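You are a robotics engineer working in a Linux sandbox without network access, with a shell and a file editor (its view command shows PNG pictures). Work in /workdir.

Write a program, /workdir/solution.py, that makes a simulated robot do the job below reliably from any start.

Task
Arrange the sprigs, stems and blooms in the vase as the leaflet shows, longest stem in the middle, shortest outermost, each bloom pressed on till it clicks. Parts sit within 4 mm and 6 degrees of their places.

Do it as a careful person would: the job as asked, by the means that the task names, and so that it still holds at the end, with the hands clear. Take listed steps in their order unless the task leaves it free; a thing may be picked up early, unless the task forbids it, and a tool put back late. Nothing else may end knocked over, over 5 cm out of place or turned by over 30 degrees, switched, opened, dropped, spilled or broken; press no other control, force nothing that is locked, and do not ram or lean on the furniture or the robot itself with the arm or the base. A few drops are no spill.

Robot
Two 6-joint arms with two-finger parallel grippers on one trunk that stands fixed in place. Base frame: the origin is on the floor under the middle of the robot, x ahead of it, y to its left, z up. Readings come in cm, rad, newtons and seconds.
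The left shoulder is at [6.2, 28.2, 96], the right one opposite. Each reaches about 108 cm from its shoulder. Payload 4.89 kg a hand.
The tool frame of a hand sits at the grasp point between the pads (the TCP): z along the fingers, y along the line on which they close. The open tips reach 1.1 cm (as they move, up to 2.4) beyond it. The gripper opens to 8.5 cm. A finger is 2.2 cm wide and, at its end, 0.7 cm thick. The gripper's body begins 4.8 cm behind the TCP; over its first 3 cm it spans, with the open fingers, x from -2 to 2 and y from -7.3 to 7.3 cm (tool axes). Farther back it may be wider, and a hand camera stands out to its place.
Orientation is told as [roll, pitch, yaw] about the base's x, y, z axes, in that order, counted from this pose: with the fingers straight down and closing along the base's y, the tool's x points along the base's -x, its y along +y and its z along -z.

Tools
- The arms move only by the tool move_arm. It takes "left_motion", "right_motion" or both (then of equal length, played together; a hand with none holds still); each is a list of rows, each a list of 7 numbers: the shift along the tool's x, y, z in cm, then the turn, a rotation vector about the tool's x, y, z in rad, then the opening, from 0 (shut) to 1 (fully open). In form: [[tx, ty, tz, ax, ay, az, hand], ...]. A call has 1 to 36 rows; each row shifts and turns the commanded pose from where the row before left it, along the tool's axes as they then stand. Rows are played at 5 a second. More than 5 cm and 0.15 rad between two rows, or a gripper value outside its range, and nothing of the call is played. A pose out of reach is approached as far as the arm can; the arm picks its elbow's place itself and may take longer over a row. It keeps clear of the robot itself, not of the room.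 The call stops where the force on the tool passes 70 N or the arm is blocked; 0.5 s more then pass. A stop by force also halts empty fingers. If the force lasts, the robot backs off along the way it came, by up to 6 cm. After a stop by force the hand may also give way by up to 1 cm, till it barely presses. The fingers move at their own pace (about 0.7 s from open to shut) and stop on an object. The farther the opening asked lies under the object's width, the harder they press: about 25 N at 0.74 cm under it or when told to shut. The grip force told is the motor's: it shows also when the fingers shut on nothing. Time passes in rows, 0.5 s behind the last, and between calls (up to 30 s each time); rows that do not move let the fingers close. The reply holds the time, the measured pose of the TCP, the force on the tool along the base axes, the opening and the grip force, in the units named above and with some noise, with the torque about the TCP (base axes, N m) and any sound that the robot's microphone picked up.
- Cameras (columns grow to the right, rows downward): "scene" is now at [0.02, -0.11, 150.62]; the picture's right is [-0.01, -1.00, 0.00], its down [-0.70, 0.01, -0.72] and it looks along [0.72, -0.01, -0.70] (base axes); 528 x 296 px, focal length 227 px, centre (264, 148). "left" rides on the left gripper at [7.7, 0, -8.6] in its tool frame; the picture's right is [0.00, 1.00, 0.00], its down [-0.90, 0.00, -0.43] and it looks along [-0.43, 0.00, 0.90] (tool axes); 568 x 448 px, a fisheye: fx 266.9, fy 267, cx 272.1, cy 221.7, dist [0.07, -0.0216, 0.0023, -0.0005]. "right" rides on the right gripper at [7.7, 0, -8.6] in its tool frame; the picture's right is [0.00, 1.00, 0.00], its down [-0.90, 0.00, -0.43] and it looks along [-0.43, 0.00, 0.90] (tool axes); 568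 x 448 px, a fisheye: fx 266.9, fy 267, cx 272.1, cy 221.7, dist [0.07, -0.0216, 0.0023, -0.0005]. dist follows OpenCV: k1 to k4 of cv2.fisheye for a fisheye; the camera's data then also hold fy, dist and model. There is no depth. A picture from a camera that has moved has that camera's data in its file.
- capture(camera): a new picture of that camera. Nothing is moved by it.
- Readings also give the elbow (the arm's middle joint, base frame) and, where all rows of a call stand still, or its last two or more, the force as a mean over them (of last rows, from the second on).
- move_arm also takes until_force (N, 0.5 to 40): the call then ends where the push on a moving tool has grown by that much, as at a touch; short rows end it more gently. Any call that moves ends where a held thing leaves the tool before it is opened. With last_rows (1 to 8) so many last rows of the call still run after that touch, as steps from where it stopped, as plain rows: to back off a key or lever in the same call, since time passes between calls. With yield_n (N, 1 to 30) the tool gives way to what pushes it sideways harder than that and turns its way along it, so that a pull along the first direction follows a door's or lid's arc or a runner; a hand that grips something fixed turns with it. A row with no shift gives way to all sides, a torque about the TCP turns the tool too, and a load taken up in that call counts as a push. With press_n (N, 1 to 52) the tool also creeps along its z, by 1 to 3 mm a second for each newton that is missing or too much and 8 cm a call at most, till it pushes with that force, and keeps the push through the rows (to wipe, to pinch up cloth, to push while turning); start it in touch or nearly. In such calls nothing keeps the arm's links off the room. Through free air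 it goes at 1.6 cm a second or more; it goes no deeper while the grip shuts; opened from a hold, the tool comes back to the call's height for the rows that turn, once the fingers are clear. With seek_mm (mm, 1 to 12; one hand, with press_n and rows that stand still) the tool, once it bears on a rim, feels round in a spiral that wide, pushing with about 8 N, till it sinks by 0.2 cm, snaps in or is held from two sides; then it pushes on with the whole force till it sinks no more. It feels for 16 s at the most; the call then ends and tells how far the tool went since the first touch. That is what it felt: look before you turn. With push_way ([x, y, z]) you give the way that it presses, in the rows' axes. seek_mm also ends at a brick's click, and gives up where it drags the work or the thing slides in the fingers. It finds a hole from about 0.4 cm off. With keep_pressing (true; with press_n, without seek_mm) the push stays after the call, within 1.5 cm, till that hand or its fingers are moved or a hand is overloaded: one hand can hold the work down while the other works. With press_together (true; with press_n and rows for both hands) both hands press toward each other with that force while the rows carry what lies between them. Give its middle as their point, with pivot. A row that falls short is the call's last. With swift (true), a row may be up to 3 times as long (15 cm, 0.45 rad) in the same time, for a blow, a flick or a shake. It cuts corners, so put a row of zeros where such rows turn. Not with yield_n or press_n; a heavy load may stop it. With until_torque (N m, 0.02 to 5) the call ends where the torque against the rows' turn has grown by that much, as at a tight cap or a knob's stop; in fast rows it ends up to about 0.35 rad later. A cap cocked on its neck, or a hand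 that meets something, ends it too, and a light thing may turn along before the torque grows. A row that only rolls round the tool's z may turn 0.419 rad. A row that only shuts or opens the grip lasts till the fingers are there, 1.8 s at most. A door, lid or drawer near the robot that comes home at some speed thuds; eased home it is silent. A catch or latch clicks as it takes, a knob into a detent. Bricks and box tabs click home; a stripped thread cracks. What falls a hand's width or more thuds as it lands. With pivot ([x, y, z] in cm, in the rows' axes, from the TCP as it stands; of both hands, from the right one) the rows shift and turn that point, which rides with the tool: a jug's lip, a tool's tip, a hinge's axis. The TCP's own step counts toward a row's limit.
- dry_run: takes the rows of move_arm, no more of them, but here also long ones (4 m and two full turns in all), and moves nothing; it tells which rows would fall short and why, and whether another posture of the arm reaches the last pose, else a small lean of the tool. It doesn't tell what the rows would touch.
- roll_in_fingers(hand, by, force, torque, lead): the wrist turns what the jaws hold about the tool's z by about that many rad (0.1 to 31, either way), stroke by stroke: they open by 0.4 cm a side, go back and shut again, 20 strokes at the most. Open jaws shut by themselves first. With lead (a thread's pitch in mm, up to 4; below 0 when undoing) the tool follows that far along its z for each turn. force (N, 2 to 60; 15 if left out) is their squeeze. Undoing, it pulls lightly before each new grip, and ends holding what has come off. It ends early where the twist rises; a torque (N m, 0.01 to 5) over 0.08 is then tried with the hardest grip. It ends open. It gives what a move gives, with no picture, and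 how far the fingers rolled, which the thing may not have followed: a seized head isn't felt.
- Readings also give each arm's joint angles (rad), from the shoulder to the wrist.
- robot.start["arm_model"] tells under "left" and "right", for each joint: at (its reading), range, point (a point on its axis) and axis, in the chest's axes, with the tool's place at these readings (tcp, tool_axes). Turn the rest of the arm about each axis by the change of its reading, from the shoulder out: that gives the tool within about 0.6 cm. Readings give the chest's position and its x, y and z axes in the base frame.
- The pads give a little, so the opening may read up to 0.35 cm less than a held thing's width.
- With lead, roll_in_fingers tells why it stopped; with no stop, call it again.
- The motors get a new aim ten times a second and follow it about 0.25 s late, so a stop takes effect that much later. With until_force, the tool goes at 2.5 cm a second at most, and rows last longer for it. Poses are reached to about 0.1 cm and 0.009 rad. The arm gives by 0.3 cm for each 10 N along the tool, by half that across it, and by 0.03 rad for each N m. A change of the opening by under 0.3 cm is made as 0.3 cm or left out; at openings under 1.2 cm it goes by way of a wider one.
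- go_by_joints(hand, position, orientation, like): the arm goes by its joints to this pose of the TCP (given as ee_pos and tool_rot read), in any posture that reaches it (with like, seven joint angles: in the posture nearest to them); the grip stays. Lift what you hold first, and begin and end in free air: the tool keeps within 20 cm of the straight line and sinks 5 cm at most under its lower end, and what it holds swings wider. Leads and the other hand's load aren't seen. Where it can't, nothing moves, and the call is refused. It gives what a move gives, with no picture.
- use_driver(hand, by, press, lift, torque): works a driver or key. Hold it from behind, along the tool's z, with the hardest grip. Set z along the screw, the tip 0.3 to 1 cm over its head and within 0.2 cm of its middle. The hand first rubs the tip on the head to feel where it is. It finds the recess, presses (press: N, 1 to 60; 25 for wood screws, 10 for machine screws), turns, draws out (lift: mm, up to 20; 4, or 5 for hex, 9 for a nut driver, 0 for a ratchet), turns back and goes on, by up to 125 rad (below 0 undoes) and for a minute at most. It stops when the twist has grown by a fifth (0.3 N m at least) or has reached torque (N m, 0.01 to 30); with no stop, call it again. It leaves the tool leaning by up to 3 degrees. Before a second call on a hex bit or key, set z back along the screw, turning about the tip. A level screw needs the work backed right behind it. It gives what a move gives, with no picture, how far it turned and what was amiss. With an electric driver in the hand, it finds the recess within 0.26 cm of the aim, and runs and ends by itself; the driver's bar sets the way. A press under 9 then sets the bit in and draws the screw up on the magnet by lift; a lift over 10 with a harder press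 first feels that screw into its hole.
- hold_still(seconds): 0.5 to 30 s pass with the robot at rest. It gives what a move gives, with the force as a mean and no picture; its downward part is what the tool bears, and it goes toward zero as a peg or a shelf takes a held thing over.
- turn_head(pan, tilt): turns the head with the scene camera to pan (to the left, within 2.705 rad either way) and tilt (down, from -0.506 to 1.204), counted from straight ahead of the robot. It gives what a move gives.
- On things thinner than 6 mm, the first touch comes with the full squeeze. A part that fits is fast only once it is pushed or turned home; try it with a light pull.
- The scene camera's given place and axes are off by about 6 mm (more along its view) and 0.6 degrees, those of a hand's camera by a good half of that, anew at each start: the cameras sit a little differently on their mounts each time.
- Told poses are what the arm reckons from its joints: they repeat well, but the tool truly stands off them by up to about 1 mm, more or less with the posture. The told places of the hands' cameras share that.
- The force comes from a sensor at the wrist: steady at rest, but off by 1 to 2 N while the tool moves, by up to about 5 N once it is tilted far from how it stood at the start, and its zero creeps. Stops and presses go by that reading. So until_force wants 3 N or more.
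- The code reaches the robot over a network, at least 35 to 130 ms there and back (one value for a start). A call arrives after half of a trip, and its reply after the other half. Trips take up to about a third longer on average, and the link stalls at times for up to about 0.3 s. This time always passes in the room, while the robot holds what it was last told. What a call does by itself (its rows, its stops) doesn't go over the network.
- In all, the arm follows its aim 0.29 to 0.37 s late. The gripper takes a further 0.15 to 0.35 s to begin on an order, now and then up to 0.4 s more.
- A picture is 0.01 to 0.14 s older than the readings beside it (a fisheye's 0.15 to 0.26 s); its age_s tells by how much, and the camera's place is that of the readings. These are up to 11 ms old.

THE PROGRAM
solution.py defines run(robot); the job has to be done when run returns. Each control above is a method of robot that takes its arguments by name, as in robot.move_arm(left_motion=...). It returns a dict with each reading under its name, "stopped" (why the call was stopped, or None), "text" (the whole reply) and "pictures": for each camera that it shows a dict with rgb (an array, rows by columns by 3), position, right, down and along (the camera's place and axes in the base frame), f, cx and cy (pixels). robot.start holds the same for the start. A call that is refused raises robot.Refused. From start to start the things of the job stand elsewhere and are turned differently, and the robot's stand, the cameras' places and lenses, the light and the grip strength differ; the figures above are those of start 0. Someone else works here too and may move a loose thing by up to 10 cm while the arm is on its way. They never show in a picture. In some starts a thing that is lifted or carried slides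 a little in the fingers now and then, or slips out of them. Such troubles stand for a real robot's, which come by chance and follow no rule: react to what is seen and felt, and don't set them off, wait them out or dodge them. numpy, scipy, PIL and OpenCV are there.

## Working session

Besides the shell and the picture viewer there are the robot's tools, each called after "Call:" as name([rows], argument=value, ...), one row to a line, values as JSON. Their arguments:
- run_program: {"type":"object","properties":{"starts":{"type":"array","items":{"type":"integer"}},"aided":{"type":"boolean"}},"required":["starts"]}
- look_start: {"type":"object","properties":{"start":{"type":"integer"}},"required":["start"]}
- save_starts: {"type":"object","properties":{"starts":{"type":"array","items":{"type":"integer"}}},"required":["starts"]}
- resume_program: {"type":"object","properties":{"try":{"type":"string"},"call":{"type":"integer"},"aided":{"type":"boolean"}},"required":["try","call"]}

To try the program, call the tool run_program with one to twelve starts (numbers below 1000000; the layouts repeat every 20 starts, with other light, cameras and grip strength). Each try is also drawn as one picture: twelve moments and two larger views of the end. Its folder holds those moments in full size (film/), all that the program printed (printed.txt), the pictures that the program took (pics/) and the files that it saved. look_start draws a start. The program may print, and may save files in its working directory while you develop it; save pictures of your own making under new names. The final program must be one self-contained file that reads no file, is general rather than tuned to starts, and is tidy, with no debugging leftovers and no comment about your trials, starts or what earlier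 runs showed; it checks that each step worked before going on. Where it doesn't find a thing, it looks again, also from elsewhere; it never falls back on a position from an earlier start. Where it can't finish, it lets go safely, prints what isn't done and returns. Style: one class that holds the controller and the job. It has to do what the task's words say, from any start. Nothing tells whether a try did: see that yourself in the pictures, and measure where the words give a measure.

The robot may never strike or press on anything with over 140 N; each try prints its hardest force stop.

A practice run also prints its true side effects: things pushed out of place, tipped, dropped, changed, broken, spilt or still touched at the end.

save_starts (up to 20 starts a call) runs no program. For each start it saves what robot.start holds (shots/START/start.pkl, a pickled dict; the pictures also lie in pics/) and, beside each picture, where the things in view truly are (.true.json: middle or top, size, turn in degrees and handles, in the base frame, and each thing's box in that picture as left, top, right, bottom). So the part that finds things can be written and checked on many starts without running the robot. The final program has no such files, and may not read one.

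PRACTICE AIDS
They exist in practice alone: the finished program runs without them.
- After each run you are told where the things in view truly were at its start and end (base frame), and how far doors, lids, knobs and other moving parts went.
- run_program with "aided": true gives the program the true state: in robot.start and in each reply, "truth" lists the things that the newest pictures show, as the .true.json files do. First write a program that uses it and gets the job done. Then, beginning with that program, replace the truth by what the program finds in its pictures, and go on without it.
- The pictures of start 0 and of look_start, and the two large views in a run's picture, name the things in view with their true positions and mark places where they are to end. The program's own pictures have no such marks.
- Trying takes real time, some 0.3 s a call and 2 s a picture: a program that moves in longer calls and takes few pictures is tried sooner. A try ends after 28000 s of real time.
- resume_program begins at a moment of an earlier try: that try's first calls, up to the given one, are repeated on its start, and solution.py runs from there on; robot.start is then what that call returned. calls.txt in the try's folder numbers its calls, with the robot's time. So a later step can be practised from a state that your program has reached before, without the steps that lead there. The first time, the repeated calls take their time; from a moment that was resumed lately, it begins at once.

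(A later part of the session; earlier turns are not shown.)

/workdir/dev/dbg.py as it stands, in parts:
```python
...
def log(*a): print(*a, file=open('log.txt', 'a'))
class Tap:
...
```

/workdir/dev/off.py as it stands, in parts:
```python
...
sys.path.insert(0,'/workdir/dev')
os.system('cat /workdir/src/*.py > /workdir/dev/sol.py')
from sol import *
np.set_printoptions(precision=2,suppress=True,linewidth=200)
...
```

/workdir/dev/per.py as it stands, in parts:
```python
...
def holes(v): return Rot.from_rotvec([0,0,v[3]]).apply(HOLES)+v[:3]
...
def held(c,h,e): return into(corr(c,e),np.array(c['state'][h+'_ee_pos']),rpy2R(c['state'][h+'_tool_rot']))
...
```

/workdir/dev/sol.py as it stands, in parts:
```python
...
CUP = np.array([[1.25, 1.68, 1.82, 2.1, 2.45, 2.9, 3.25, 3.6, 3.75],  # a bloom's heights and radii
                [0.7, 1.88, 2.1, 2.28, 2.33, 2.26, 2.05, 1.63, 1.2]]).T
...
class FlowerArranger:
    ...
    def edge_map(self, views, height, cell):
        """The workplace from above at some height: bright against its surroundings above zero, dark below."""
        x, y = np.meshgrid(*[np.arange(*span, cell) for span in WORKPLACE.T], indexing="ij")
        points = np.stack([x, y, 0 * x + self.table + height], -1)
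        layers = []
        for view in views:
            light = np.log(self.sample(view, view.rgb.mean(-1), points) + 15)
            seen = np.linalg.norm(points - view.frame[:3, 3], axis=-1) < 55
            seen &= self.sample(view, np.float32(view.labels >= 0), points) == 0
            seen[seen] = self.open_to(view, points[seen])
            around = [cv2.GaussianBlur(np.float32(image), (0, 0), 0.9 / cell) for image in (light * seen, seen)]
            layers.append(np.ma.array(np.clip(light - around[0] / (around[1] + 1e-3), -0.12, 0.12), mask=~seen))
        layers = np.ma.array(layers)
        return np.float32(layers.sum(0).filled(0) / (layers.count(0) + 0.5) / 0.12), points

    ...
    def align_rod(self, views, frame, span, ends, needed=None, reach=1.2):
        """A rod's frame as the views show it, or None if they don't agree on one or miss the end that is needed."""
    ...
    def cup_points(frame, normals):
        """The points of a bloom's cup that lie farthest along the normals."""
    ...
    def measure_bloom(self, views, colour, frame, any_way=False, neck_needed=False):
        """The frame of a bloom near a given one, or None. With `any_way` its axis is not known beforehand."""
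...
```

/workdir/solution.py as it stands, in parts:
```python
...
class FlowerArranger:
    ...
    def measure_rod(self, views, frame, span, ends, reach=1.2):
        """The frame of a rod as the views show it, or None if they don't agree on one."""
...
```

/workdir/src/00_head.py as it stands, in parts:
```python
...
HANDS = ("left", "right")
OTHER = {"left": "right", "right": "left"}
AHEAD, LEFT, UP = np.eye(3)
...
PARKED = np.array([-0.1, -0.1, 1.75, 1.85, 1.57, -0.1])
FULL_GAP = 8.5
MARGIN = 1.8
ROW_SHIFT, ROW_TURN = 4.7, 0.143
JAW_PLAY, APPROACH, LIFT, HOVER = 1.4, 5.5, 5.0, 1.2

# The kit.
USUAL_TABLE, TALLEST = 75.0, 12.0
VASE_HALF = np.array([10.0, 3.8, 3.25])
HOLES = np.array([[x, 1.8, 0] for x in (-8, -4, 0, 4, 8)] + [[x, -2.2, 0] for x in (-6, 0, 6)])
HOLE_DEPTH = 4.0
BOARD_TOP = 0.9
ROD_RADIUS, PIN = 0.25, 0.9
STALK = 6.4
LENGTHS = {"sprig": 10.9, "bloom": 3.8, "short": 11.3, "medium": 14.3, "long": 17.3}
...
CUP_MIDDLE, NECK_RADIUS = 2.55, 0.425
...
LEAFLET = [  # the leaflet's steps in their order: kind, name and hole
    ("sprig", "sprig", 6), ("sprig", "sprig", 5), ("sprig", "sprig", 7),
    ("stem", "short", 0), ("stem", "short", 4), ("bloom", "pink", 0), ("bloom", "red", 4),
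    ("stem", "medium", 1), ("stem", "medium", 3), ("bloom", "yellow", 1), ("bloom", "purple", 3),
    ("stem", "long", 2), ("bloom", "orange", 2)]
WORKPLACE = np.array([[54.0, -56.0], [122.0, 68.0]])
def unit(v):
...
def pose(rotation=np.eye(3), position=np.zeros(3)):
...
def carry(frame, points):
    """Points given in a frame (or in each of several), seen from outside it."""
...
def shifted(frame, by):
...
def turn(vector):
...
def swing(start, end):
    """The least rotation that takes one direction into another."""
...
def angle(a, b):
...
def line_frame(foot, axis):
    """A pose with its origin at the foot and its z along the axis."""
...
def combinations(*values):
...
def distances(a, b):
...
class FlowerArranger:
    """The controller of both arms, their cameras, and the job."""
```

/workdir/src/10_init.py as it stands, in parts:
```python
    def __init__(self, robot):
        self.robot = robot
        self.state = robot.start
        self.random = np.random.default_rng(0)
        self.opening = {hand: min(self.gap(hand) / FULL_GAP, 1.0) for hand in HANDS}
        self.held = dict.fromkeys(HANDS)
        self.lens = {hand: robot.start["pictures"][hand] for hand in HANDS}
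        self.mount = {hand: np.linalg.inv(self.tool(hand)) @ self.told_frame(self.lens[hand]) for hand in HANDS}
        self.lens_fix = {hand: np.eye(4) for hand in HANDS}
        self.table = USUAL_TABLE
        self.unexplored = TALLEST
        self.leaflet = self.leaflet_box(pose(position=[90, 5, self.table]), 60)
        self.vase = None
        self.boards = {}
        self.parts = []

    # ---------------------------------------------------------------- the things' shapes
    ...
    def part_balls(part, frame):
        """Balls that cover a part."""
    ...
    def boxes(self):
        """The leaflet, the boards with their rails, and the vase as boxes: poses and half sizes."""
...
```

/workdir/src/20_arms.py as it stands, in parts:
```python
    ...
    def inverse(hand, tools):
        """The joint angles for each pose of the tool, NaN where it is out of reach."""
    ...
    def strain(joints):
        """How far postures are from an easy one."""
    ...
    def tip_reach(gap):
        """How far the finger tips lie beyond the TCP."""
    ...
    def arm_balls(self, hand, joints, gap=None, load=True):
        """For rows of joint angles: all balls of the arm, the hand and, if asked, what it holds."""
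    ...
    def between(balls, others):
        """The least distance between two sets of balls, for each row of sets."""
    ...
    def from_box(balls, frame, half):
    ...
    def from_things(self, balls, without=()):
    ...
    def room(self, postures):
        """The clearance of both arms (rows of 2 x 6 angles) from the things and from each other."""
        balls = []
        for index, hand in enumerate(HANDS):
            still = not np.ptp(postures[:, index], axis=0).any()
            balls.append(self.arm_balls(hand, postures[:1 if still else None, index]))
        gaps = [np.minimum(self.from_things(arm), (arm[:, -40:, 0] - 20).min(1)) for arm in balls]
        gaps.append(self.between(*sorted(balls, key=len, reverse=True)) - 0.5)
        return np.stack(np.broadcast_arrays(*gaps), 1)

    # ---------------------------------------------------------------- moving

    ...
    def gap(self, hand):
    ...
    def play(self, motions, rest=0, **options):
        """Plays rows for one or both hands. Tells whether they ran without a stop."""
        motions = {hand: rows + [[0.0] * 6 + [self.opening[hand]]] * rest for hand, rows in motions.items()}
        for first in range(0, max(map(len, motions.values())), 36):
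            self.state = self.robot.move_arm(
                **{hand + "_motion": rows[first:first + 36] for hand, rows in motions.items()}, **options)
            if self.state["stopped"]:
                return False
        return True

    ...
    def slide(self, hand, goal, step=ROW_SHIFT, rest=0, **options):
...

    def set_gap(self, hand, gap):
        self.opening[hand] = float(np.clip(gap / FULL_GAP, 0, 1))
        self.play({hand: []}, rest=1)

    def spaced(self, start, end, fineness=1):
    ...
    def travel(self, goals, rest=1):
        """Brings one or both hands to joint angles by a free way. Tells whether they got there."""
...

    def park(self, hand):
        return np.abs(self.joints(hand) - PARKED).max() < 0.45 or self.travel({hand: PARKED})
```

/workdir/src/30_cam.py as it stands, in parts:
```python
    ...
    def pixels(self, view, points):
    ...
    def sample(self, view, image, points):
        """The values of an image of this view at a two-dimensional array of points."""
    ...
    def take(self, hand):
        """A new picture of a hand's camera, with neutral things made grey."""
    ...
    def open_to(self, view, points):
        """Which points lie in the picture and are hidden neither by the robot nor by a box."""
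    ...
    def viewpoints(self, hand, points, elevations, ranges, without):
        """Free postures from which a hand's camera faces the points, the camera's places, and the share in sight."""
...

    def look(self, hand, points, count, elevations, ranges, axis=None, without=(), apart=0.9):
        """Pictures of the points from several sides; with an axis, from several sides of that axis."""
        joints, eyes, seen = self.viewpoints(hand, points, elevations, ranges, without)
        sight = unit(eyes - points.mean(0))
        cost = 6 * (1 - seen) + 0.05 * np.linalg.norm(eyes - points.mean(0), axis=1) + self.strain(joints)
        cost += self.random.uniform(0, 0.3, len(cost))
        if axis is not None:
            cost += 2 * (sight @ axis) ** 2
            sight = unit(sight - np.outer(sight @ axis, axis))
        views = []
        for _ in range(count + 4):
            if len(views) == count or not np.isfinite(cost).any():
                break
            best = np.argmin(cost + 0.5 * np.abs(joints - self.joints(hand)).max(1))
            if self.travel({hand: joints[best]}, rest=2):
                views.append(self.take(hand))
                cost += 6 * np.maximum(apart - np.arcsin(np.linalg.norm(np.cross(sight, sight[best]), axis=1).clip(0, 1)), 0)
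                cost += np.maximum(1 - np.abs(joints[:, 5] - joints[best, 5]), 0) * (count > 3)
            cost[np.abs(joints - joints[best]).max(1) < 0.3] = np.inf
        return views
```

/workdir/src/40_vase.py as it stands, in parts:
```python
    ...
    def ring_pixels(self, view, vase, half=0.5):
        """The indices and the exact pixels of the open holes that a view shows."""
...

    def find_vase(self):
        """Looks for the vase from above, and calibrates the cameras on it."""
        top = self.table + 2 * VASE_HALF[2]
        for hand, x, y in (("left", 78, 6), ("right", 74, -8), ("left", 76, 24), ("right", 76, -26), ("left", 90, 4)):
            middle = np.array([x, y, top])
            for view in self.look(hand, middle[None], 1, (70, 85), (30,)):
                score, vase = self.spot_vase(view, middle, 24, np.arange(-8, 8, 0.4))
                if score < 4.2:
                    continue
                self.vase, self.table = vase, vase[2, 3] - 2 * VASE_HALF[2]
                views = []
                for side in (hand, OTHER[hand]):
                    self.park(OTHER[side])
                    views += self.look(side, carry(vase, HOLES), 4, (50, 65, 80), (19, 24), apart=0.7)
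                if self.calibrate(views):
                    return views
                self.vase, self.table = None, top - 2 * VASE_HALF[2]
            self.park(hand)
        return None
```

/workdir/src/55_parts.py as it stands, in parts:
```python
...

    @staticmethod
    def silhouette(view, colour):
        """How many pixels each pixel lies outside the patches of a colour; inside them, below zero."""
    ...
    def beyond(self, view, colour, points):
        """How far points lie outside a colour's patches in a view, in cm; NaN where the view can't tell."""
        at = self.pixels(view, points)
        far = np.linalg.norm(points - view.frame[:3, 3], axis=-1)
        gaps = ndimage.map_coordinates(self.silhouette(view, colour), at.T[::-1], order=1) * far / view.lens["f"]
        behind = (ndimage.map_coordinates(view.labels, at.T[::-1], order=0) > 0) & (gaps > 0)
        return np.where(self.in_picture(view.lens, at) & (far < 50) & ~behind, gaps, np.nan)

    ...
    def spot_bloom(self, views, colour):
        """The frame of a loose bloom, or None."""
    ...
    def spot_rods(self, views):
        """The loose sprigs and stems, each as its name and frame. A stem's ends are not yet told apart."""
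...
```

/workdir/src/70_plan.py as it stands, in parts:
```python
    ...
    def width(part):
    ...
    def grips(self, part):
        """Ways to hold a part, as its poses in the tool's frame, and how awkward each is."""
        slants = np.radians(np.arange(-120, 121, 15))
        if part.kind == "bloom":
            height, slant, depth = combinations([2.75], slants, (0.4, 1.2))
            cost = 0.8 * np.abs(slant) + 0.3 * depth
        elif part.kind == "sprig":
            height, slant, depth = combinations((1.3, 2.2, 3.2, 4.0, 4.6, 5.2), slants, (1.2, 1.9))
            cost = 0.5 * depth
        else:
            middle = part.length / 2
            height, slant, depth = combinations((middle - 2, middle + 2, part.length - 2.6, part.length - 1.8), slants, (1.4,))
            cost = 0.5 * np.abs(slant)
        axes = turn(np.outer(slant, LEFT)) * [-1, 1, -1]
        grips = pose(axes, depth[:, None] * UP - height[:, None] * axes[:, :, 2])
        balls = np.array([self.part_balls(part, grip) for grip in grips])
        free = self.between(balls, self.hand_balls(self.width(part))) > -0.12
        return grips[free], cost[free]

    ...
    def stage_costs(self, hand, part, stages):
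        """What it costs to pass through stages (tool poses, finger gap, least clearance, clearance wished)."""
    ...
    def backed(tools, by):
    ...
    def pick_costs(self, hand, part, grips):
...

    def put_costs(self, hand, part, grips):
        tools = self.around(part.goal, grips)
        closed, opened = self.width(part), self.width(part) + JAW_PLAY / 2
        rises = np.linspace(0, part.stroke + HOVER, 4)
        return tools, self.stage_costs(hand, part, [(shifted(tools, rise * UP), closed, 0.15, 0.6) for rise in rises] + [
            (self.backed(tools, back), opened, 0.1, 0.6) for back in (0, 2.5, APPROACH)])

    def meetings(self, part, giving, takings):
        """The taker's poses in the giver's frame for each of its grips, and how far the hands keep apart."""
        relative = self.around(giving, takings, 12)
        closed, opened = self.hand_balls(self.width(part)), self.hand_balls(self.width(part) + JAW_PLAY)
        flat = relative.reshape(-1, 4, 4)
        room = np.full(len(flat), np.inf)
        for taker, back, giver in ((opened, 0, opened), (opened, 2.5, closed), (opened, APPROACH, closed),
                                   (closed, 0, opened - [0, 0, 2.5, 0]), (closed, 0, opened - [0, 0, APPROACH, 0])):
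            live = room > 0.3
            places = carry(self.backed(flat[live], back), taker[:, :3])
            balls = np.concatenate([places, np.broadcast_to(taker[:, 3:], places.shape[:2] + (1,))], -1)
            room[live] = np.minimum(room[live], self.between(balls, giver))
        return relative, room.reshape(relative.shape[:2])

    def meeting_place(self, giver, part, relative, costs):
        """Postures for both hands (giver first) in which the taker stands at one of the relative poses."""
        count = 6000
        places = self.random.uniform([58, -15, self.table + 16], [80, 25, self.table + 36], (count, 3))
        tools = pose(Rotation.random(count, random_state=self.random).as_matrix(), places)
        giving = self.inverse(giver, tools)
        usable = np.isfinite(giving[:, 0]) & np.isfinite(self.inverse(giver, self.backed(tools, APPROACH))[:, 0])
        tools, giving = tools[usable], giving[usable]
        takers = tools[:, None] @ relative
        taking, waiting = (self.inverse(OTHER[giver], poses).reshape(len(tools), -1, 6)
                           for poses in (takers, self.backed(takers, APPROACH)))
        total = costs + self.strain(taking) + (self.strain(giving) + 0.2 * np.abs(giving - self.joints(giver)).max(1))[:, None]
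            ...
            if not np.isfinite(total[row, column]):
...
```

View /tmp/a.png

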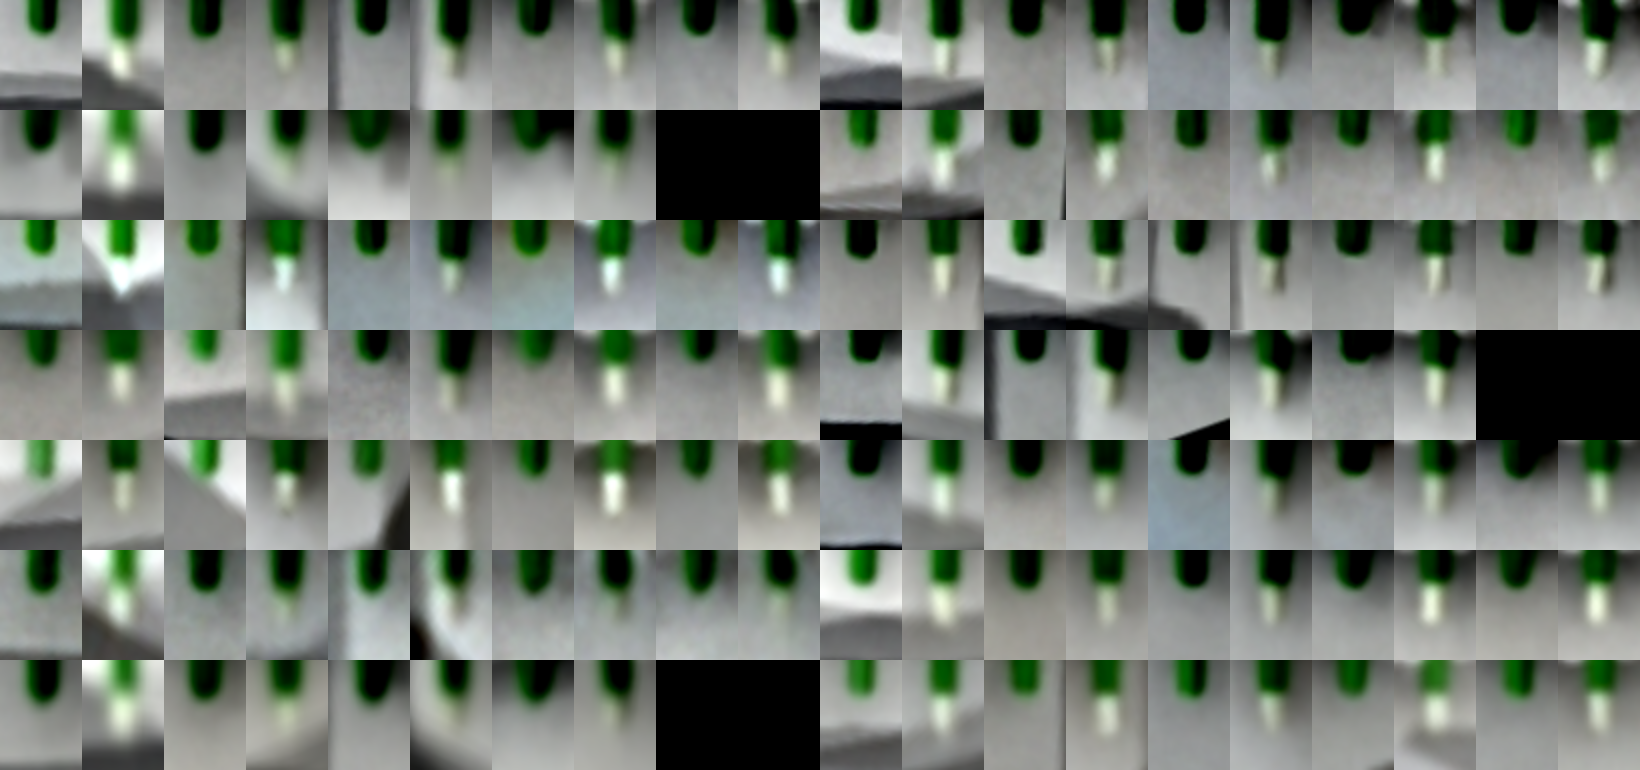

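```bash
cd /workdir
grep -h "heard" runs/01*/log.txt | cut -c1-330 | head -5; echo; grep -h -v capture runs/007_start0/log.txt | sed -n '10,50p' | cut -c1-260
```

```text
5 move t 238.8 {'right_motion': 3} | r [71.18, 3.18, 90.1] [0.0, -0.007, 0.525] F[-1.1, 0.9, 16.7] gap 4.8 25.2  ['heard: snap']

18 move t 34.6 {'right_motion': 23} | r [56.56, -33.65, 113.39] [-0.018, -0.197, -0.002] F[0.3, 0.0, -0.4] gap 8.52 0.0  
calibrated True [69.34  3.52 80.51] -104.54125401263478
pick cost 0.152035741894078 [3.65 0.   1.4 ] [-1. -0. -0.]
19 move t 37.8 {'left_motion': 10} | l [81.32, 29.31, 83.4] [0.002, -0.002, -0.122] F[0.0, 0.0, 0.9] gap 1.92 0.0  
20 move t 39.5 {'left_motion': 5} | l [81.25, 29.24, 77.84] [0.002, -0.004, -0.122] F[-0.1, -0.7, 0.9] gap 1.92 0.0  
21 move t 41.0 {'left_motion': 1} | l [81.25, 29.24, 77.84] [0.002, -0.004, -0.122] F[0.1, -0.4, 1.0] gap 0.52 22.4  
22 move t 42.6 {'left_motion': 4} | l [81.19, 29.22, 82.76] [-0.007, 0.002, -0.122] F[0.3, 0.0, 0.1] gap 0.52 22.5  
meet [ 0.24  0.2   1.85  2.35  1.23 -1.01] 0.03258513042127842 [-0. -0. -1.] [ 0.   0.  10.1]
23 move t 45.9 {'left_motion': 10} | l [58.72, 7.05, 100.78] [0.092, -0.442, -1.32] F[-0.3, -0.3, 0.5] gap 0.52 22.4  
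24 move t 47.6 {'right_motion': 1} | r [56.55, -33.65, 113.38] [-0.017, -0.196, -0.003] F[-0.5, -0.3, -0.1] gap 1.88 0.0  
25 move t 50.3 {'right_motion': 10} | r [61.66, -3.98, 104.51] [1.131, -0.08, 0.288] F[-0.8, -0.6, 0.2] gap 1.88 0.1  
26 move t 52.1 {'right_motion': 5} | r [60.39, 0.91, 102.22] [1.131, -0.08, 0.286] F[-0.3, -1.3, 0.1] gap 1.88 0.1  
27 move t 53.6 {'right_motion': 1} | r [60.4, 0.91, 102.23] [1.127, -0.082, 0.293] F[-0.9, -1.7, 0.2] gap 0.52 22.7  
28 move t 54.9 {'left_motion': 1} | l [58.74, 7.06, 100.81] [0.093, -0.44, -1.319] F[-0.4, -0.2, 0.3] gap 1.88 0.1  
29 move t 56.5 {'left_motion': 4} | l [57.66, 9.19, 105.69] [0.093, -0.44, -1.319] F[0.0, -1.0, 0.7] gap 1.88 0.1  
30 move t 59.4 {'left_motion': 11} | l [56.57, 33.57, 113.44] [0.019, -0.199, -0.003] F[0.0, -0.7, 0.8] gap 1.88 0.1  
put cost 0.03410770275078024
31 move t 63.1 {'right_motion': 14} | r [70.99, 3.01, 91.78] [-0.005, 0.004, 0.522] F[0.1, 0.1, 0.3] gap 0.52 22.6  
32 move t 66.5 {'left_motion': 12} | l [77.79, 6.87, 86.76] [-0.962, -0.003, 0.259] F[-1.9, -1.2, 1.4] gap 1.88 0.0  
34 move t 74.8 {'left_motion': 36} | l [68.73, 10.59, 86.3] [-1.218, 0.002, 1.567] F[-0.1, 0.3, 4.3] gap 1.88 0.0  
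measured (array([71.08,  2.81, 81.81]), array([0.  , 0.01, 1.  ])) expected [71.06  3.04 81.7 ] [ 0. -0.  1.]
36 move t 76.4 {'right_motion': 4} | r [71.0, 3.21, 90.97] [0.002, -0.002, 0.522] F[-0.3, 0.3, 0.5] gap 0.52 22.4  
SAVED
38 move t 78.5 {'right_motion': 6, 'until_force': 12} | r [71.0, 3.22, 90.59] [0.002, -0.002, 0.522] F[-0.4, 0.2, 0.3] gap 0.52 22.9  
depth -0.09999999999999998 foot [71.09  3.08 80.64] [-0.02, -0.06, 0.0]
39 move t 80.4 {'right_motion': 6, 'until_force': 12} | r [71.01, 3.23, 90.13] [0.002, -0.002, 0.522] F[-0.2, 0.2, 0.3] gap 0.52 22.6  
depth 0.30000000000000004 foot [71.1   3.09 80.18] [-0.02, -0.02, 0.01]
40 move t 82.1 {'right_motion': 5, 'until_force': 12} | r [71.0, 3.23, 89.79] [0.002, -0.002, 0.522] F[-0.5, 0.0, -0.1] gap 0.52 22.9  
depth 0.7000000000000002 foot [71.09  3.09 79.84] [-0.01, -0.08, 0.01]
41 move t 84.1 {'right_motion': 6, 'until_force': 12} | r [71.01, 3.21, 89.38] [0.002, -0.002, 0.522] F[-0.4, 0.2, 0.2] gap 0.52 23.0  
depth 1.1 foot [71.1   3.07 79.43] [-0.02, -0.06, 0.01]
42 move t 86.0 {'right_motion': 6, 'until_force': 12} | r [70.99, 3.22, 88.97] [0.002, -0.002, 0.522] F[-0.3, 0.2, 0.4] gap 0.52 22.6  
depth 1.5 foot [71.08  3.08 79.02] [-0.01, -0.05, 0.01]
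43 move t 87.9 {'right_motion': 6, 'until_force': 12} | r [71.01, 3.21, 88.59] [0.002, -0.002, 0.522] F[-0.3, 0.3, 0.1] gap 0.52 22.7  
depth 1.9000000000000004 foot [71.1   3.07 78.64] [-0.04, -0.03, 0.0]
44 move t 89.9 {'right_motion': 6, 'until_force': 12} | r [70.98, 3.2, 88.2] [0.002, -0.002, 0.522] F[-0.3, 0.2, 0.1] gap 0.52 22.7  
depth 2.3000000000000003 foot [71.07  3.06 78.25] [-0.04, -0.04, 0.0]
45 move t 91.8 {'right_motion': 6, 'until_force': 12} | r [71.07, 3.21, 87.72] [0.002, 0.0, 0.522] F[-0.3, -0.1, 0.1] gap 0.52 22.8  
depth 2.7 foot [71.14  3.06 77.77] [-0.04, -0.04, 0.02]
46 move t 93.5 {'right_motion': 5, 'until_force': 12} | r [70.98, 3.19, 87.31] [0.002, -0.002, 0.522] F[-0.3, 0.3, 0.3] gap 0.52 22.1  
depth 3.1 foot [71.07  3.05 77.36] [-0.05, -0.05, 0.0]
```

```bash
cd /workdir; grep -h -v capture runs/013_start0/log.txt | cut -c1-250 | head -32
```

```text
1 move t 232.4 {'right_motion': 8} | r [71.1, 3.08, 90.53] [-0.004, 0.0, 0.525] F[-0.4, 0.4, -0.3] gap 4.8 24.8  
2 move t 234.8 {'right_motion': 8} | r [71.17, 3.23, 90.18] [0.0, -0.004, 0.525] F[-0.8, 1.0, 10.6] gap 4.8 24.9  
3 move t 236.1 {'right_motion': 3} | r [71.15, 3.21, 90.18] [-0.002, -0.005, 0.525] F[-0.9, 1.0, 12.3] gap 4.8 24.5  
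   foot [71.18  3.24 87.06]
4 move t 237.4 {'right_motion': 3} | r [71.17, 3.15, 90.15] [-0.002, -0.007, 0.525] F[-0.4, 0.8, 14.0] gap 4.8 24.7  
   foot [71.21  3.19 87.03]
5 move t 238.8 {'right_motion': 3} | r [71.18, 3.18, 90.1] [0.0, -0.007, 0.525] F[-1.1, 0.9, 16.7] gap 4.8 25.2  ['heard: snap']
   foot [71.21  3.22 86.98]
6 move t 240.1 {'right_motion': 3} | r [71.18, 3.19, 90.1] [0.0, -0.009, 0.525] F[-1.0, 0.9, 17.9] gap 4.8 24.9  
   foot [71.22  3.23 86.98]
7 move t 241.4 {'right_motion': 3} | r [71.21, 3.21, 90.07] [0.0, -0.01, 0.525] F[-0.8, 0.9, 20.5] gap 4.8 24.6  
   foot [71.25  3.26 86.95]
8 move t 242.8 {'right_motion': 3} | r [71.26, 3.22, 90.01] [-0.004, -0.012, 0.525] F[-0.3, 0.7, 22.7] gap 4.8 25.3  
   foot [71.31  3.26 86.89]
9 move t 244.1 {'right_motion': 3} | r [71.26, 3.22, 89.92] [-0.004, -0.012, 0.525] F[-0.1, 0.6, 22.9] gap 4.8 24.8  
   foot [71.31  3.26 86.8 ]
10 move t 245.4 {'right_motion': 3} | r [71.32, 3.22, 89.69] [-0.004, -0.012, 0.525] F[-0.1, 0.5, 22.7] gap 4.8 24.9  
   foot [71.37  3.26 86.57]
11 move t 246.7 {'right_motion': 3} | r [71.31, 3.23, 89.56] [-0.004, -0.012, 0.525] F[0.3, 0.7, 22.3] gap 4.8 24.3  
   foot [71.36  3.27 86.44]
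TRUTH [('short flower stem', [71.2, 3.1, 82.1], -150.0, 2), ('pink bloom', [71.3, 3.2, 88.8], 155.0, 2)]
13 move t 248.3 {'right_motion': 3} | r [71.26, 3.2, 89.57] [-0.004, -0.011, 0.525] F[0.4, 0.3, 17.5] gap 4.8 24.6  
14 move t 249.6 {'right_motion': 3} | r [71.18, 3.15, 89.57] [-0.004, -0.009, 0.526] F[0.6, 0.5, 11.7] gap 4.8 24.5  
15 move t 250.9 {'right_motion': 3} | r [71.14, 3.14, 89.58] [-0.005, -0.009, 0.526] F[-0.1, 0.9, 6.5] gap 4.8 24.5  
16 move t 252.2 {'right_motion': 3} | r [71.16, 3.14, 89.6] [-0.004, -0.007, 0.526] F[-0.4, 0.5, 2.0] gap 4.8 24.1  
17 move t 253.6 {'right_motion': 3} | r [71.09, 3.14, 89.75] [-0.005, -0.007, 0.526] F[0.0, 0.5, -0.5] gap 4.8 24.1  
18 move t 254.9 {'right_motion': 3} | r [71.11, 3.16, 90.06] [-0.005, -0.005, 0.525] F[-0.6, 0.0, -1.0] gap 4.8 24.0  
TRUTH [('short flower stem', [71.0, 3.1, 82.6], -150.0, 1), ('pink bloom', [71.1, 3.1, 89.3], 155.0, 1)]
20 move t 257.0 {'right_motion': 11, 'until_force': 3} | r [71.12, 3.14, 89.62] [-0.005, -0.005, 0.525] F[-0.5, 0.4, 0.6] gap 4.8 23.9 stopped in row 7 (right hand): the force on the tool changed by as much as was asked; the commanded pose now lies o
TRUTH [('short flower stem', [71.0, 3.1, 82.1], -150.0, 1), ('pink bloom', [71.2, 3.1, 88.9], 155.0, 1)]
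21 move t 258.4 {'right_motion': 1} | r [71.12, 3.14, 89.62] [-0.005, -0.005, 0.525] F[-0.4, 0.2, -0.6] gap 6.04 0.2  
22 move t 260.9 {'right_motion': 9} | r [71.09, 3.15, 93.57] [-0.005, -0.005, 0.525] F[0.0, 0.1, -0.7] gap 6.04 0.0  
```

```bash
cd /workdir; python3 - <<'E'
def sub(f,a,b,c=1):
    f='/workdir/src/'+f; s=open(f).read(); assert a in s,(f,a); open(f,'w').write(s.replace(a,b,c))
sub('00_head.py',"JAW_PLAY, APPROACH, LIFT, HOVER = 1.4, 5.5, 5.0, 1.2\n","""JAW_PLAY, IDLE_GAP = 1.4, 1.9
APPROACH, LIFT, HOVER = 5.5, 5.0, 1.5
HAND_OVER_COST = 2.0
TOUCH_FORCE, PRESS_FORCE, PUSH_FORCE = 3.3, 19.0, 33.0
""")
sub('00_head.py',"HOLE_DEPTH = 4.0\n","HOLE_DEPTH, SOCKET = 4.0, 0.8\nSTROKES = {\"sprig\": 2.6, \"stem\": 3.4, \"bloom\": SOCKET}  # how far the hand brings a part in\n")
sub('10_init.py',"        self.parts = []\n","""        self.clicked = False
        self.parts = [SimpleNamespace(kind=kind, name=name, hole=hole, length=LENGTHS.get(name, LENGTHS["bloom"]),
                                      frame=None, in_hand=None, placed=False, number=number)
                      for number, (kind, name, hole) in enumerate(LEAFLET)]
""")
sub('10_init.py',"""    @staticmethod
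    def leaflet_box(""","""    def stem_of(self, bloom):
        return next(part for part in self.parts if part.kind == "stem" and part.hole == bloom.hole)

    def mouth_of(self, part):
        \"\"\"A part's frame as it is about to go into its hole or onto its stem.\"\"\"
        height = self.stem_of(part).length - HOLE_DEPTH if part.kind == "bloom" else 0
        return self.vase @ pose(position=HOLES[part.hole] + height * UP)

    def place_of(self, part):
        return shifted(self.mouth_of(part), -(SOCKET if part.kind == "bloom" else HOLE_DEPTH) * UP)

    def over_table(self, points):
        \"\"\"How far points lie inside the stretch of the table that the boards mark out.\"\"\"
        blooms, stems = (self.boards[name][0][0][:3, 3] for name in ("blooms", "stems"))
        x, y = points[..., 0], points[..., 1]
        return np.min([x - blooms[0] + 11, y - blooms[1] + 13, stems[1] + 13 - y], axis=0)

    @staticmethod
    def leaflet_box(""")
sub('20_arms.py',"""        gaps = [np.minimum(self.from_things(arm), (arm[:, -40:, 0] - 20).min(1)) for arm in balls]
""","""        gaps = [np.minimum(self.from_things(arm), (arm[:, -40:, 0] - 20).min(1)) for arm in balls]
        for index, hand in enumerate(HANDS):
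            if self.held[hand]:
                gaps[index] = np.minimum(gaps[index], MARGIN + self.over_table(balls[index][:, 20]))
""")
sub('20_arms.py',"""            if self.state["stopped"]:
""","""            heard = [line for line in self.state["text"].splitlines() if line.startswith("heard")]
            self.clicked |= any("snap" in line or "click" in line for line in heard)
            if self.state["stopped"]:
""")
sub('20_arms.py',"""    def set_gap(self, hand, gap):
        self.opening[hand] = float(np.clip(gap / FULL_GAP, 0, 1))
        self.play({hand: []}, rest=1)
""","""    def settle(self, hand, goal):
        \"\"\"Brings the tool to a near goal as exactly as the arm can. Tells whether it got there.\"\"\"
        for _ in range(4):
            if not self.slide(hand, goal, 0.7, rest=1):
                return False
            off = np.linalg.norm((self.tool(hand) - goal)[:2, 3])
            if off < 0.05:
                break
        return off < 0.3

    def set_gap(self, hand, gap):
        opening = float(np.clip(gap / FULL_GAP, 0, 1))
        if opening != self.opening[hand]:
            self.opening[hand] = opening
            self.play({hand: []}, rest=1)
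""")
s=open('/workdir/src/20_arms.py').read()
s=s[:s.index('\n    def park(')]+'''    def park(self, hand):
        """Takes a hand out of the way."""
        return np.abs(self.joints(hand) - PARKED).max() < 0.45 or self.travel({hand: PARKED})

    def bring(self, hand, joints):
        """Brings one hand to joint angles with the other one out of the way."""
        self.park(OTHER[hand])
        return self.travel({hand: joints}, rest=2)

'''
open('/workdir/src/20_arms.py','w').write(s)
sub('55_parts.py',"order=0) > 0) & (gaps > 0)","order=0) >= 0) & (gaps > 0.1)")
E
cat > src/45_boards.py <<'E'
    # ---------------------------------------------------------------- finding the boards and the leaflet

    def edge_map(self, views, height, cell):
        """The workplace from above at some height: bright against its surroundings above zero, dark below."""
        x, y = np.meshgrid(*[np.arange(*span, cell) for span in WORKPLACE.T], indexing="ij")
        points = np.stack([x, y, 0 * x + self.table + height], -1)
        total, count = 0, 0.5
        for view in views:
            light = np.log(self.sample(view, view.rgb.mean(-1), points) + 15)
            seen = np.linalg.norm(points - view.frame[:3, 3], axis=-1) < 55
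            seen &= self.sample(view, np.float32(view.labels >= 0), points) == 0
            seen[seen] = self.open_to(view, points[seen])
            around = [cv2.GaussianBlur(np.float32(image), (0, 0), 0.9 / cell) for image in (light * seen, seen)]
            total = total + seen * np.clip((light - around[0] / (around[1] + 1e-3)) / 0.12, -1, 1)
            count = count + seen
        return np.float32(total / count), points

    @staticmethod
    def fit_edges(edges, points, allowed, inside, degrees):
        """The pose of a bright shape on an edge map, or None; `inside` tells how deep in the shape points lie."""
        cell = points[1, 0, 0] - points[0, 0, 0]
        offsets = np.arange(-int(27 / cell), int(27 / cell) + 1) * cell
        grid = np.stack(np.meshgrid(offsets, offsets, [0.0], indexing="ij"), -1)[:, :, 0]
        best = (0.38, None)
        for rotation in turn(np.outer(np.radians(degrees), UP)):
            depth = inside(grid @ rotation)
            kernel = np.float32(depth * np.exp(-depth ** 2 / 0.4))
            scores = allowed * cv2.filter2D(edges, -1, kernel / np.abs(kernel).sum(), borderType=cv2.BORDER_CONSTANT)
            if scores.max() > best[0]:
                best = scores.max(), pose(rotation, points[np.unravel_index(scores.argmax(), scores.shape)])
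        log('   edges', round(best[0], 2), best[1] is not None and best[1][:3, 3])
        return best[1]

    def spot_boards(self, views):
        """Finds the stems' cradle left of the vase and the blooms' board right of it, if the views show them."""
        edges, points = self.edge_map(views, BOARD_TOP, 0.25)
        for name, side, half, rails in (
                ("stems", 1, (10, 12), [((x, 0, 0.8), (0.45, 11.5, 0.8)) for x in (-4, 4)]),
                ("blooms", -1, (11, 12), [((8, 0, 1.1), (1.5, 11.5, 1.1))])):
            top = self.fit_edges(edges, points, side * (points[..., 1] - self.vase[1, 3]) > 0,
                                 lambda at: (half - np.abs(at[..., :2])).min(-1), range(-45, 46))
            if top is not None:
                shapes = [((0, 0, -BOARD_TOP / 2), (*half, BOARD_TOP / 2))] + rails
                self.boards[name] = [(top @ pose(position=centre), np.array(size)) for centre, size in shapes]
        return len(self.boards) == 2

    def spot_leaflet(self, views):
        """Finds the foot of the leaflet behind the vase, if the views show it."""
        edges, points = self.edge_map(views, 0.2, 0.4)
        for frame, half in self.boxes()[1:]:
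            edges[self.from_box(np.insert(points, 3, 2.0, -1), frame, half) < 0] = 0
        foot = self.fit_edges(
            edges, points, (points[..., 0] > self.vase[0, 3]) & (np.abs(points[..., 1] - self.vase[1, 3]) < 25),
            lambda at: np.select([np.abs(at[..., 1]) < 21, np.abs(at[..., 1]) < 26], [at[..., 0], -at[..., 0]], 9),
            range(-30, 31))
        if foot is not None:
            self.leaflet = self.leaflet_box(foot)
        return foot is not None

    def follow_vase(self, views):
        """Finds the vase by its outline if it has been moved, also when it is full."""
        vase, self.vase = self.vase, None
        edges, points = self.edge_map(views, 2 * VASE_HALF[2], 0.25)
        yaw = np.degrees(np.arctan2(vase[1, 0], vase[0, 0]))
        top = self.fit_edges(edges, points, np.linalg.norm(points - vase[:3, 3], axis=-1) < 18,
                             lambda at: (VASE_HALF[:2] - np.abs(at[..., :2])).min(-1), yaw + np.arange(-60, 61))
        self.vase = vase
        if top is not None and np.linalg.norm(carry(top, HOLES) - carry(vase, HOLES), axis=1).max() > 0.5:
            self.move_vase(top)

    def move_vase(self, top):
        """Takes note of a new pose of the vase, which all placed parts share."""
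        for part in self.parts:
            if part.placed:
                part.frame = top @ np.linalg.inv(self.vase) @ part.frame
        self.vase = top

    def refine_vase(self, views, hole):
        """Corrects the vase's pose by its open holes. Tells whether the views show it where it is expected."""
        filled = {part.hole for part in self.parts if part.placed}
        sightings = [(view, index, pixel) for view in views
                     for index, pixel in zip(*self.ring_pixels(view, self.vase, 0.6)) if index not in filled]
        if len({id(view) for view, _, _ in sightings}) < 2 or all(index != hole for _, index, _ in sightings):
            return False

        def moved(x):
            return self.vase @ pose(turn(x[3] * UP), x[:3])

        def misfit(x):
            errors = [(self.pixels(view, carry(moved(x), HOLES[index])) - pixel) * (1 if index == hole else 0.4)
                      for view, index, pixel in sightings]
            return np.r_[np.ravel(errors), 0.3 * x / [0.3, 0.3, 0.1, 0.02]]

        fit = least_squares(misfit, np.zeros(4), loss="soft_l1")
        log('   vase', fit.x, len(sightings), np.abs(fit.fun).max())
        self.move_vase(moved(fit.x))
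        return True

E
cat > src/60_track.py <<'E'
    # ---------------------------------------------------------------- keeping track of the parts

    def loose(self):
        """The parts that are neither placed nor held."""
        return [part for part in self.parts if not part.placed and part.in_hand is None]

    def agreement(self, views, part, frame, lean=0.0):
        """The share of a part's points that the views show in its colour; NaN if too few are in sight."""
        fits = []
        for view in views:
            if part.kind == "bloom":
                middle = carry(frame, CUP_MIDDLE * UP)
                sight = line_frame(middle, unit(middle - view.frame[:3, 3]))[:3, :3]
                normals = turn(np.outer(np.arange(12) * np.pi / 6, UP))[:, :, 0] @ sight.T
                points = middle + 0.8 * (self.cup_points(frame, normals) - middle)
            else:
                points = carry(frame, np.outer(np.arange(0.4, part.length - (1.8 if part.kind == "sprig" else 1.2), 0.5), UP))
            gaps = self.beyond(view, part.name if part.kind == "bloom" else "green", points)
            usable = self.open_to(view, points) & np.isfinite(gaps) & (np.linalg.norm(points - view.frame[:3, 3], axis=1) < 38)
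            fits += list((gaps < 0.12 + lean * (points[:, 2] - self.table - 4.5))[usable])
        return np.mean(fits) if len(fits) >= 5 else np.nan

    def pin_first(self, views, frame, name):
        """A stem's frame, turned round if its pale pin is at the other end; None if the views don't tell."""
        green = LENGTHS[name] - PIN
        frames = frame, line_frame(carry(frame, green * UP), -frame[:3, 2])
        marks = []
        for option in frames:
            axis, ridges = option[:3, 2], []
            middles = carry(option, np.outer(green + np.linspace(0.35, 0.75, 5), UP))
            for view in views:
                sight = middles[2] - view.frame[:3, 3]
                if np.linalg.norm(sight) < 40 and abs(unit(sight) @ axis) < 0.7 and self.open_to(view, middles).all():
                    across = np.outer([-0.55, -0.4, -0.06, 0.06, 0.4, 0.55], unit(np.cross(axis, sight)))
                    left, core, right = self.sample(view, view.rgb, middles[:, None] + across).reshape(5, 3, 2, 3).mean((0, 2))
                    steps = np.array([core - left, core - right]) @ np.array([[0.05, 0.05, 0.05], [0.5, 0.5, -1]]).T
                    ridges.append(np.maximum(steps.min(0), -steps.max(0)).clip(0).sum())
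            marks.append(np.mean(ridges) if len(ridges) >= 2 else np.nan)
        log('   pin', name, np.array(marks))
        return frames[np.argmax(marks)] if np.max(marks) > 1.8 * np.min(marks) + 0.7 else None

    def measure(self, views, part, frame):
        """A part's frame near a given one as the views show it, or None."""
        if part.kind == "bloom":
            return self.measure_bloom(views, part.name, frame)
        return self.measure_rod(views, frame, part.name)

    def forget_moved(self, views):
        """Forgets the places of loose parts that the views show not to be there. Tells whether there were any."""
        moved = [part for part in self.loose() if part.frame is not None and self.agreement(views, part, part.frame) < 0.7]
        for part in moved:
            log('   moved', part.name, part.frame[:3, 3], self.agreement(views, part, part.frame))
            part.last_seen, part.frame = carry(part.frame, part.length / 2 * UP), None
        return bool(moved)

    def identify(self, views):
        """Finds missing parts in the views. Gives the places of things that the views leave in doubt."""
        missing = [part for part in self.loose() if part.frame is None]
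        found = [(part.name, self.spot_bloom(views, part.name)) for part in missing if part.kind == "bloom"]
        if any(part.kind != "bloom" for part in missing):
            found += self.spot_rods(views)
        doubtful = []
        for name, rough in found:
            part = next((part for part in missing if part.name == name and part.frame is None), None)
            if part is None or rough is None:
                continue
            frame = rough if part.kind == "bloom" else self.measure_rod(views, rough, name)
            if frame is not None and part.kind == "stem":
                frame = self.pin_first(views, frame, name)
            log('   found', name, rough[:3, 3], rough[:3, 2], None if frame is None else (frame[:3, 3], frame[:3, 2], self.agreement(views, part, frame)))
            if frame is None or not self.agreement(views, part, frame) > 0.8:
                doubtful.append(carry(rough, 3 * UP))
            elif part.kind == "bloom" and frame[2, 2] > 0.97:
                part.frame = line_frame(carry(frame, CUP_MIDDLE * UP) - CUP_MIDDLE * UP, UP)
            else:
                part.frame = frame
        return doubtful

    def look_over(self, spot, half, count=3):
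        """Views from above of a square of the table, taken by the hand on that side."""
        corners = half * np.array([[-1, -1, 0], [-1, 1, 0], [1, -1, 0], [1, 1, 0], [0, 0, 0]]) + [*spot[:2], self.table + 1]
        points = np.vstack([corners, corners + 0.6 * half * UP])
        hands = HANDS if spot[1] > 4 else HANDS[::-1]
        for hand in hands:
            if not self.held[hand] and self.park(OTHER[hand]):
                views = self.look(hand, points, count, (45, 60, 80), (16 + half, 20 + half), without=self.parts, apart=0.7)
                if len(views) > count / 2:
                    return views
        return []

    def search(self, spots, views=()):
        """Looks at the spots, then over the whole table, till the places of all loose parts are known."""
        views, doubtful, tried = list(views), [], np.zeros((1, 3))
        middles = [self.vase[:3, 3]] + [board[0][0][:3, 3] for board in self.boards.values()]
        further = middles + [middle + by for middle in middles for by in (16 * AHEAD, 0.5 * (middle - middles[0]))
                             if np.any(by)]
        spots = list(spots)
        self.unexplored = max(self.unexplored, LYING)
        for _ in range(14):
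            doubtful = [spot for spot in doubtful if (distances(spot[None], tried) < 3).sum() < 2]
            if spots or not doubtful:
                if not spots + further:
                    break
                new = self.look_over((spots or further).pop(0), 12)
            else:
                tried = np.vstack([tried, doubtful[0]])
                new = self.look_over(doubtful[0], 5)
            if new:
                self.forget_moved(new)
                views = views[-18:] + new
            if views and not spots:
                self.spot_boards(views)
                doubtful = self.identify(views)
                if all(part.frame is not None for part in self.loose()):
                    break
        self.unexplored = 0.0

    def explore(self):
        """Finds the vase, the boards, the leaflet and the parts. Tells whether the job can begin."""
        for hand in HANDS:
            self.set_gap(hand, IDLE_GAP)
        views = self.find_vase() or self.find_vase()
        if not views:
            return False
        leaflet_found = False
        for ahead, aside in ((5, 28), (14, 22), (-4, 36)):
            for side in (-1, 1):
                views += self.look_over(self.vase[:3, 3] + [ahead, side * aside, 0], 12, 2)
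            boards_found = self.spot_boards(views)
            leaflet_found = leaflet_found or self.spot_leaflet(views)
            if boards_found and leaflet_found:
                break
        if boards_found:
            self.search([self.boards[name][0][0][:3, 3] for name in ("stems", "blooms")], views)
        return boards_found

E
python3 - <<'E'
def sub(f,a,b,c=1):
    f='/workdir/src/'+f; s=open(f).read(); assert a in s,(f,a); open(f,'w').write(s.replace(a,b,c))
sub('00_head.py',"USUAL_TABLE, TALLEST = 75.0, 12.0","USUAL_TABLE, TALLEST, LYING = 75.0, 12.0, 6.0")
sub('10_init.py',"frame=None, in_hand=None, placed=False, number=number)\n                      for number, (kind, name, hole) in enumerate(LEAFLET)]","frame=None, in_hand=None, last_seen=None, placed=False)\n                      for kind, name, hole in LEAFLET]")
s=open('/workdir/src/70_plan.py').read()
s=s.replace("combinations([2.75], slants, (0.4, 1.2))","combinations([2.7], np.radians(np.arange(-165, 181, 15)), (0.6, 1.1))")
s=s.replace("cost = 0.8 * np.abs(slant) + 0.3 * depth","cost = np.where(np.abs(slant) < 1.7, 0.8 * np.abs(slant) + 0.3 * (1.1 - depth), np.inf)")
s=s.replace("""slants, (1.2, 1.9))
            cost = 0.5 * depth""","""slants, (1.2, 1.9))
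            cost = 0.5 * (depth - 1.2)""")
s=s.replace("""part.length - 2.6, part.length - 1.8), slants, (1.4,))
            cost = 0.5 * np.abs(slant)""","""part.length - 2.6, part.length - 1.8), slants, (1.4, 2.0))
            cost = 0.5 * np.abs(slant) + depth - 1.4""")
i=s.index("    def put_costs(")
j=s.index("    def meetings(")
s=s[:i]+'''    def put_costs(self, hand, part, grips, mouth, count=24):
        """The tool's poses that bring a part to its mouth, and their costs."""
        tools = self.around(mouth, grips, count)
        closed, opened = self.width(part), self.width(part) + JAW_PLAY / 2
        stages = [(shifted(tools, rise * UP), closed, 0.15, 0.7) for rise in np.linspace(-STROKES[part.kind], HOVER, 4)]
        stages += [(self.backed(stages[0][0], back), opened, 0.1, 0.7) for back in (0, 2.5, APPROACH)]
        return tools, self.stage_costs(hand, part, stages)

'''+s[j:]
i=s.index("    def meeting_place(")
s=s[:i]+'''    def takings(self, part, giving, grips, put_costs):
        """The best poses, in the giver's frame, for a hand that takes a part over to put it, and their costs."""
        best = np.argsort(put_costs)[:min(np.isfinite(put_costs).sum(), 60)]
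        relative, room = self.meetings(part, giving, grips[best])
        costs = np.where(room > 0.3, put_costs[best, None] + 2 * np.maximum(1 - room, 0), np.inf).ravel()
        best = np.argsort(costs)[:min(np.isfinite(costs).sum(), 40)]
        return relative.reshape(-1, 4, 4)[best], costs[best]

    def meeting_place(self, giver, part, relative, costs):
        """A posture for the giver, low over the table, in which the other hand reaches one of the relative poses."""
        count = 9000
        places = self.random.uniform([62, -20, self.table + 12], [92, 32, self.table + 32], (count, 3))
        tools = pose(Rotation.random(count, random_state=self.random).as_matrix(), places)
        middles = carry(tools @ part.in_hand, part.length / 2 * UP)
        giving = self.inverse(giver, tools)
        usable = np.isfinite(giving[:, 0] + self.inverse(giver, self.backed(tools, APPROACH))[:, 0]) & (self.over_table(middles) > 2)
        tools, giving, middles = tools[usable], giving[usable], middles[usable]
        takers = tools[:, None] @ relative
        taking, waiting = (self.inverse(OTHER[giver], poses).reshape(len(tools), -1, 6)
                           for poses in (takers, self.backed(takers, APPROACH)))
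        over_vase = self.from_box(np.c_[middles[:, :2], 0 * middles[:, :2] + [self.table + 1, 0]], *self.boxes()[-1]) < 7
        place_costs = self.strain(giving) + 0.2 * np.abs(giving - self.joints(giver)).max(1)
        total = costs + self.strain(taking) + (place_costs + 0.03 * (middles[:, 2] - self.table) + 0.7 * over_vase)[:, None]
        total[~(np.abs(taking - waiting).max(-1) < 1)] = np.inf
        for index in np.argsort(total, axis=None)[:min(np.isfinite(total).sum(), 1500)]:
            row, column = np.unravel_index(index, total.shape)
            arms = [self.arm_balls(giver, giving[row]), self.arm_balls(OTHER[giver], waiting[row, column], FULL_GAP / 3)]
            if (min(self.from_things(arm)[0] for arm in arms) > 2 * MARGIN
                    and min(self.between(arm[:, :14], other)[0] for arm, other in (arms, arms[::-1])) > 2 * MARGIN):
                return giving[row]
        return None

    def plan_pick(self, part):
        """The cheapest way to a part's place: its cost, and the hand and the tool's pose that pick the part."""
        grips, awkward = self.grips(part)
        part.grips = grips
        part.put_costs = {hand: self.put_costs(hand, part, grips, self.mouth_of(part))[1].min(1) + awkward for hand in HANDS}
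        picks = []
        for hand in HANDS:
            tools, costs = self.pick_costs(hand, part, grips)
            costs += self.random.uniform(0, 0.05, costs.shape)
            picks += [(row.min(), hand, index, tools[index, row.argmin()]) for index, row in enumerate(costs)]
        best = min(((cost + part.put_costs[hand][index], hand, tool) for cost, hand, index, tool in picks), key=lambda way: way[0])
        for cost, hand, index, tool in sorted(picks, key=lambda pick: pick[0])[:30]:
            onward = part.put_costs[OTHER[hand]]
            if cost + HAND_OVER_COST + onward.min() < best[0] - 0.1:
                cost += HAND_OVER_COST + self.takings(part, grips[index], grips, onward)[1].min(initial=np.inf)
                best = min(best, (cost, hand, tool), key=lambda way: way[0])
        return best

'''
open('/workdir/src/70_plan.py','w').write(s.lstrip('\n'))
E
cat > src/80_job.py <<'E'
    # ---------------------------------------------------------------- picking and handing over

    def fingers_on(self, hand, part):
        """Whether a hand's shut fingers stand as far apart as a part is wide."""
        return -0.06 - 0.4 * self.width(part) ** 0.5 < self.gap(hand) - self.width(part) < 0.45

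    def holds(self, hand):
        """Whether a hand still has its part. One that has slipped out is noted as lost."""
        part = self.held[hand]
        if part and not self.fingers_on(hand, part):
            log('   LOST', part.name, self.gap(hand))
            self.release(hand)
        return self.held[hand] is not None

    def frame_held(self, hand):
        return self.tool(hand) @ self.held[hand].in_hand

    def close_on(self, hand, part, tool):
        """Moves the open hand forward to a pose and shuts it. Tells whether it has the part."""
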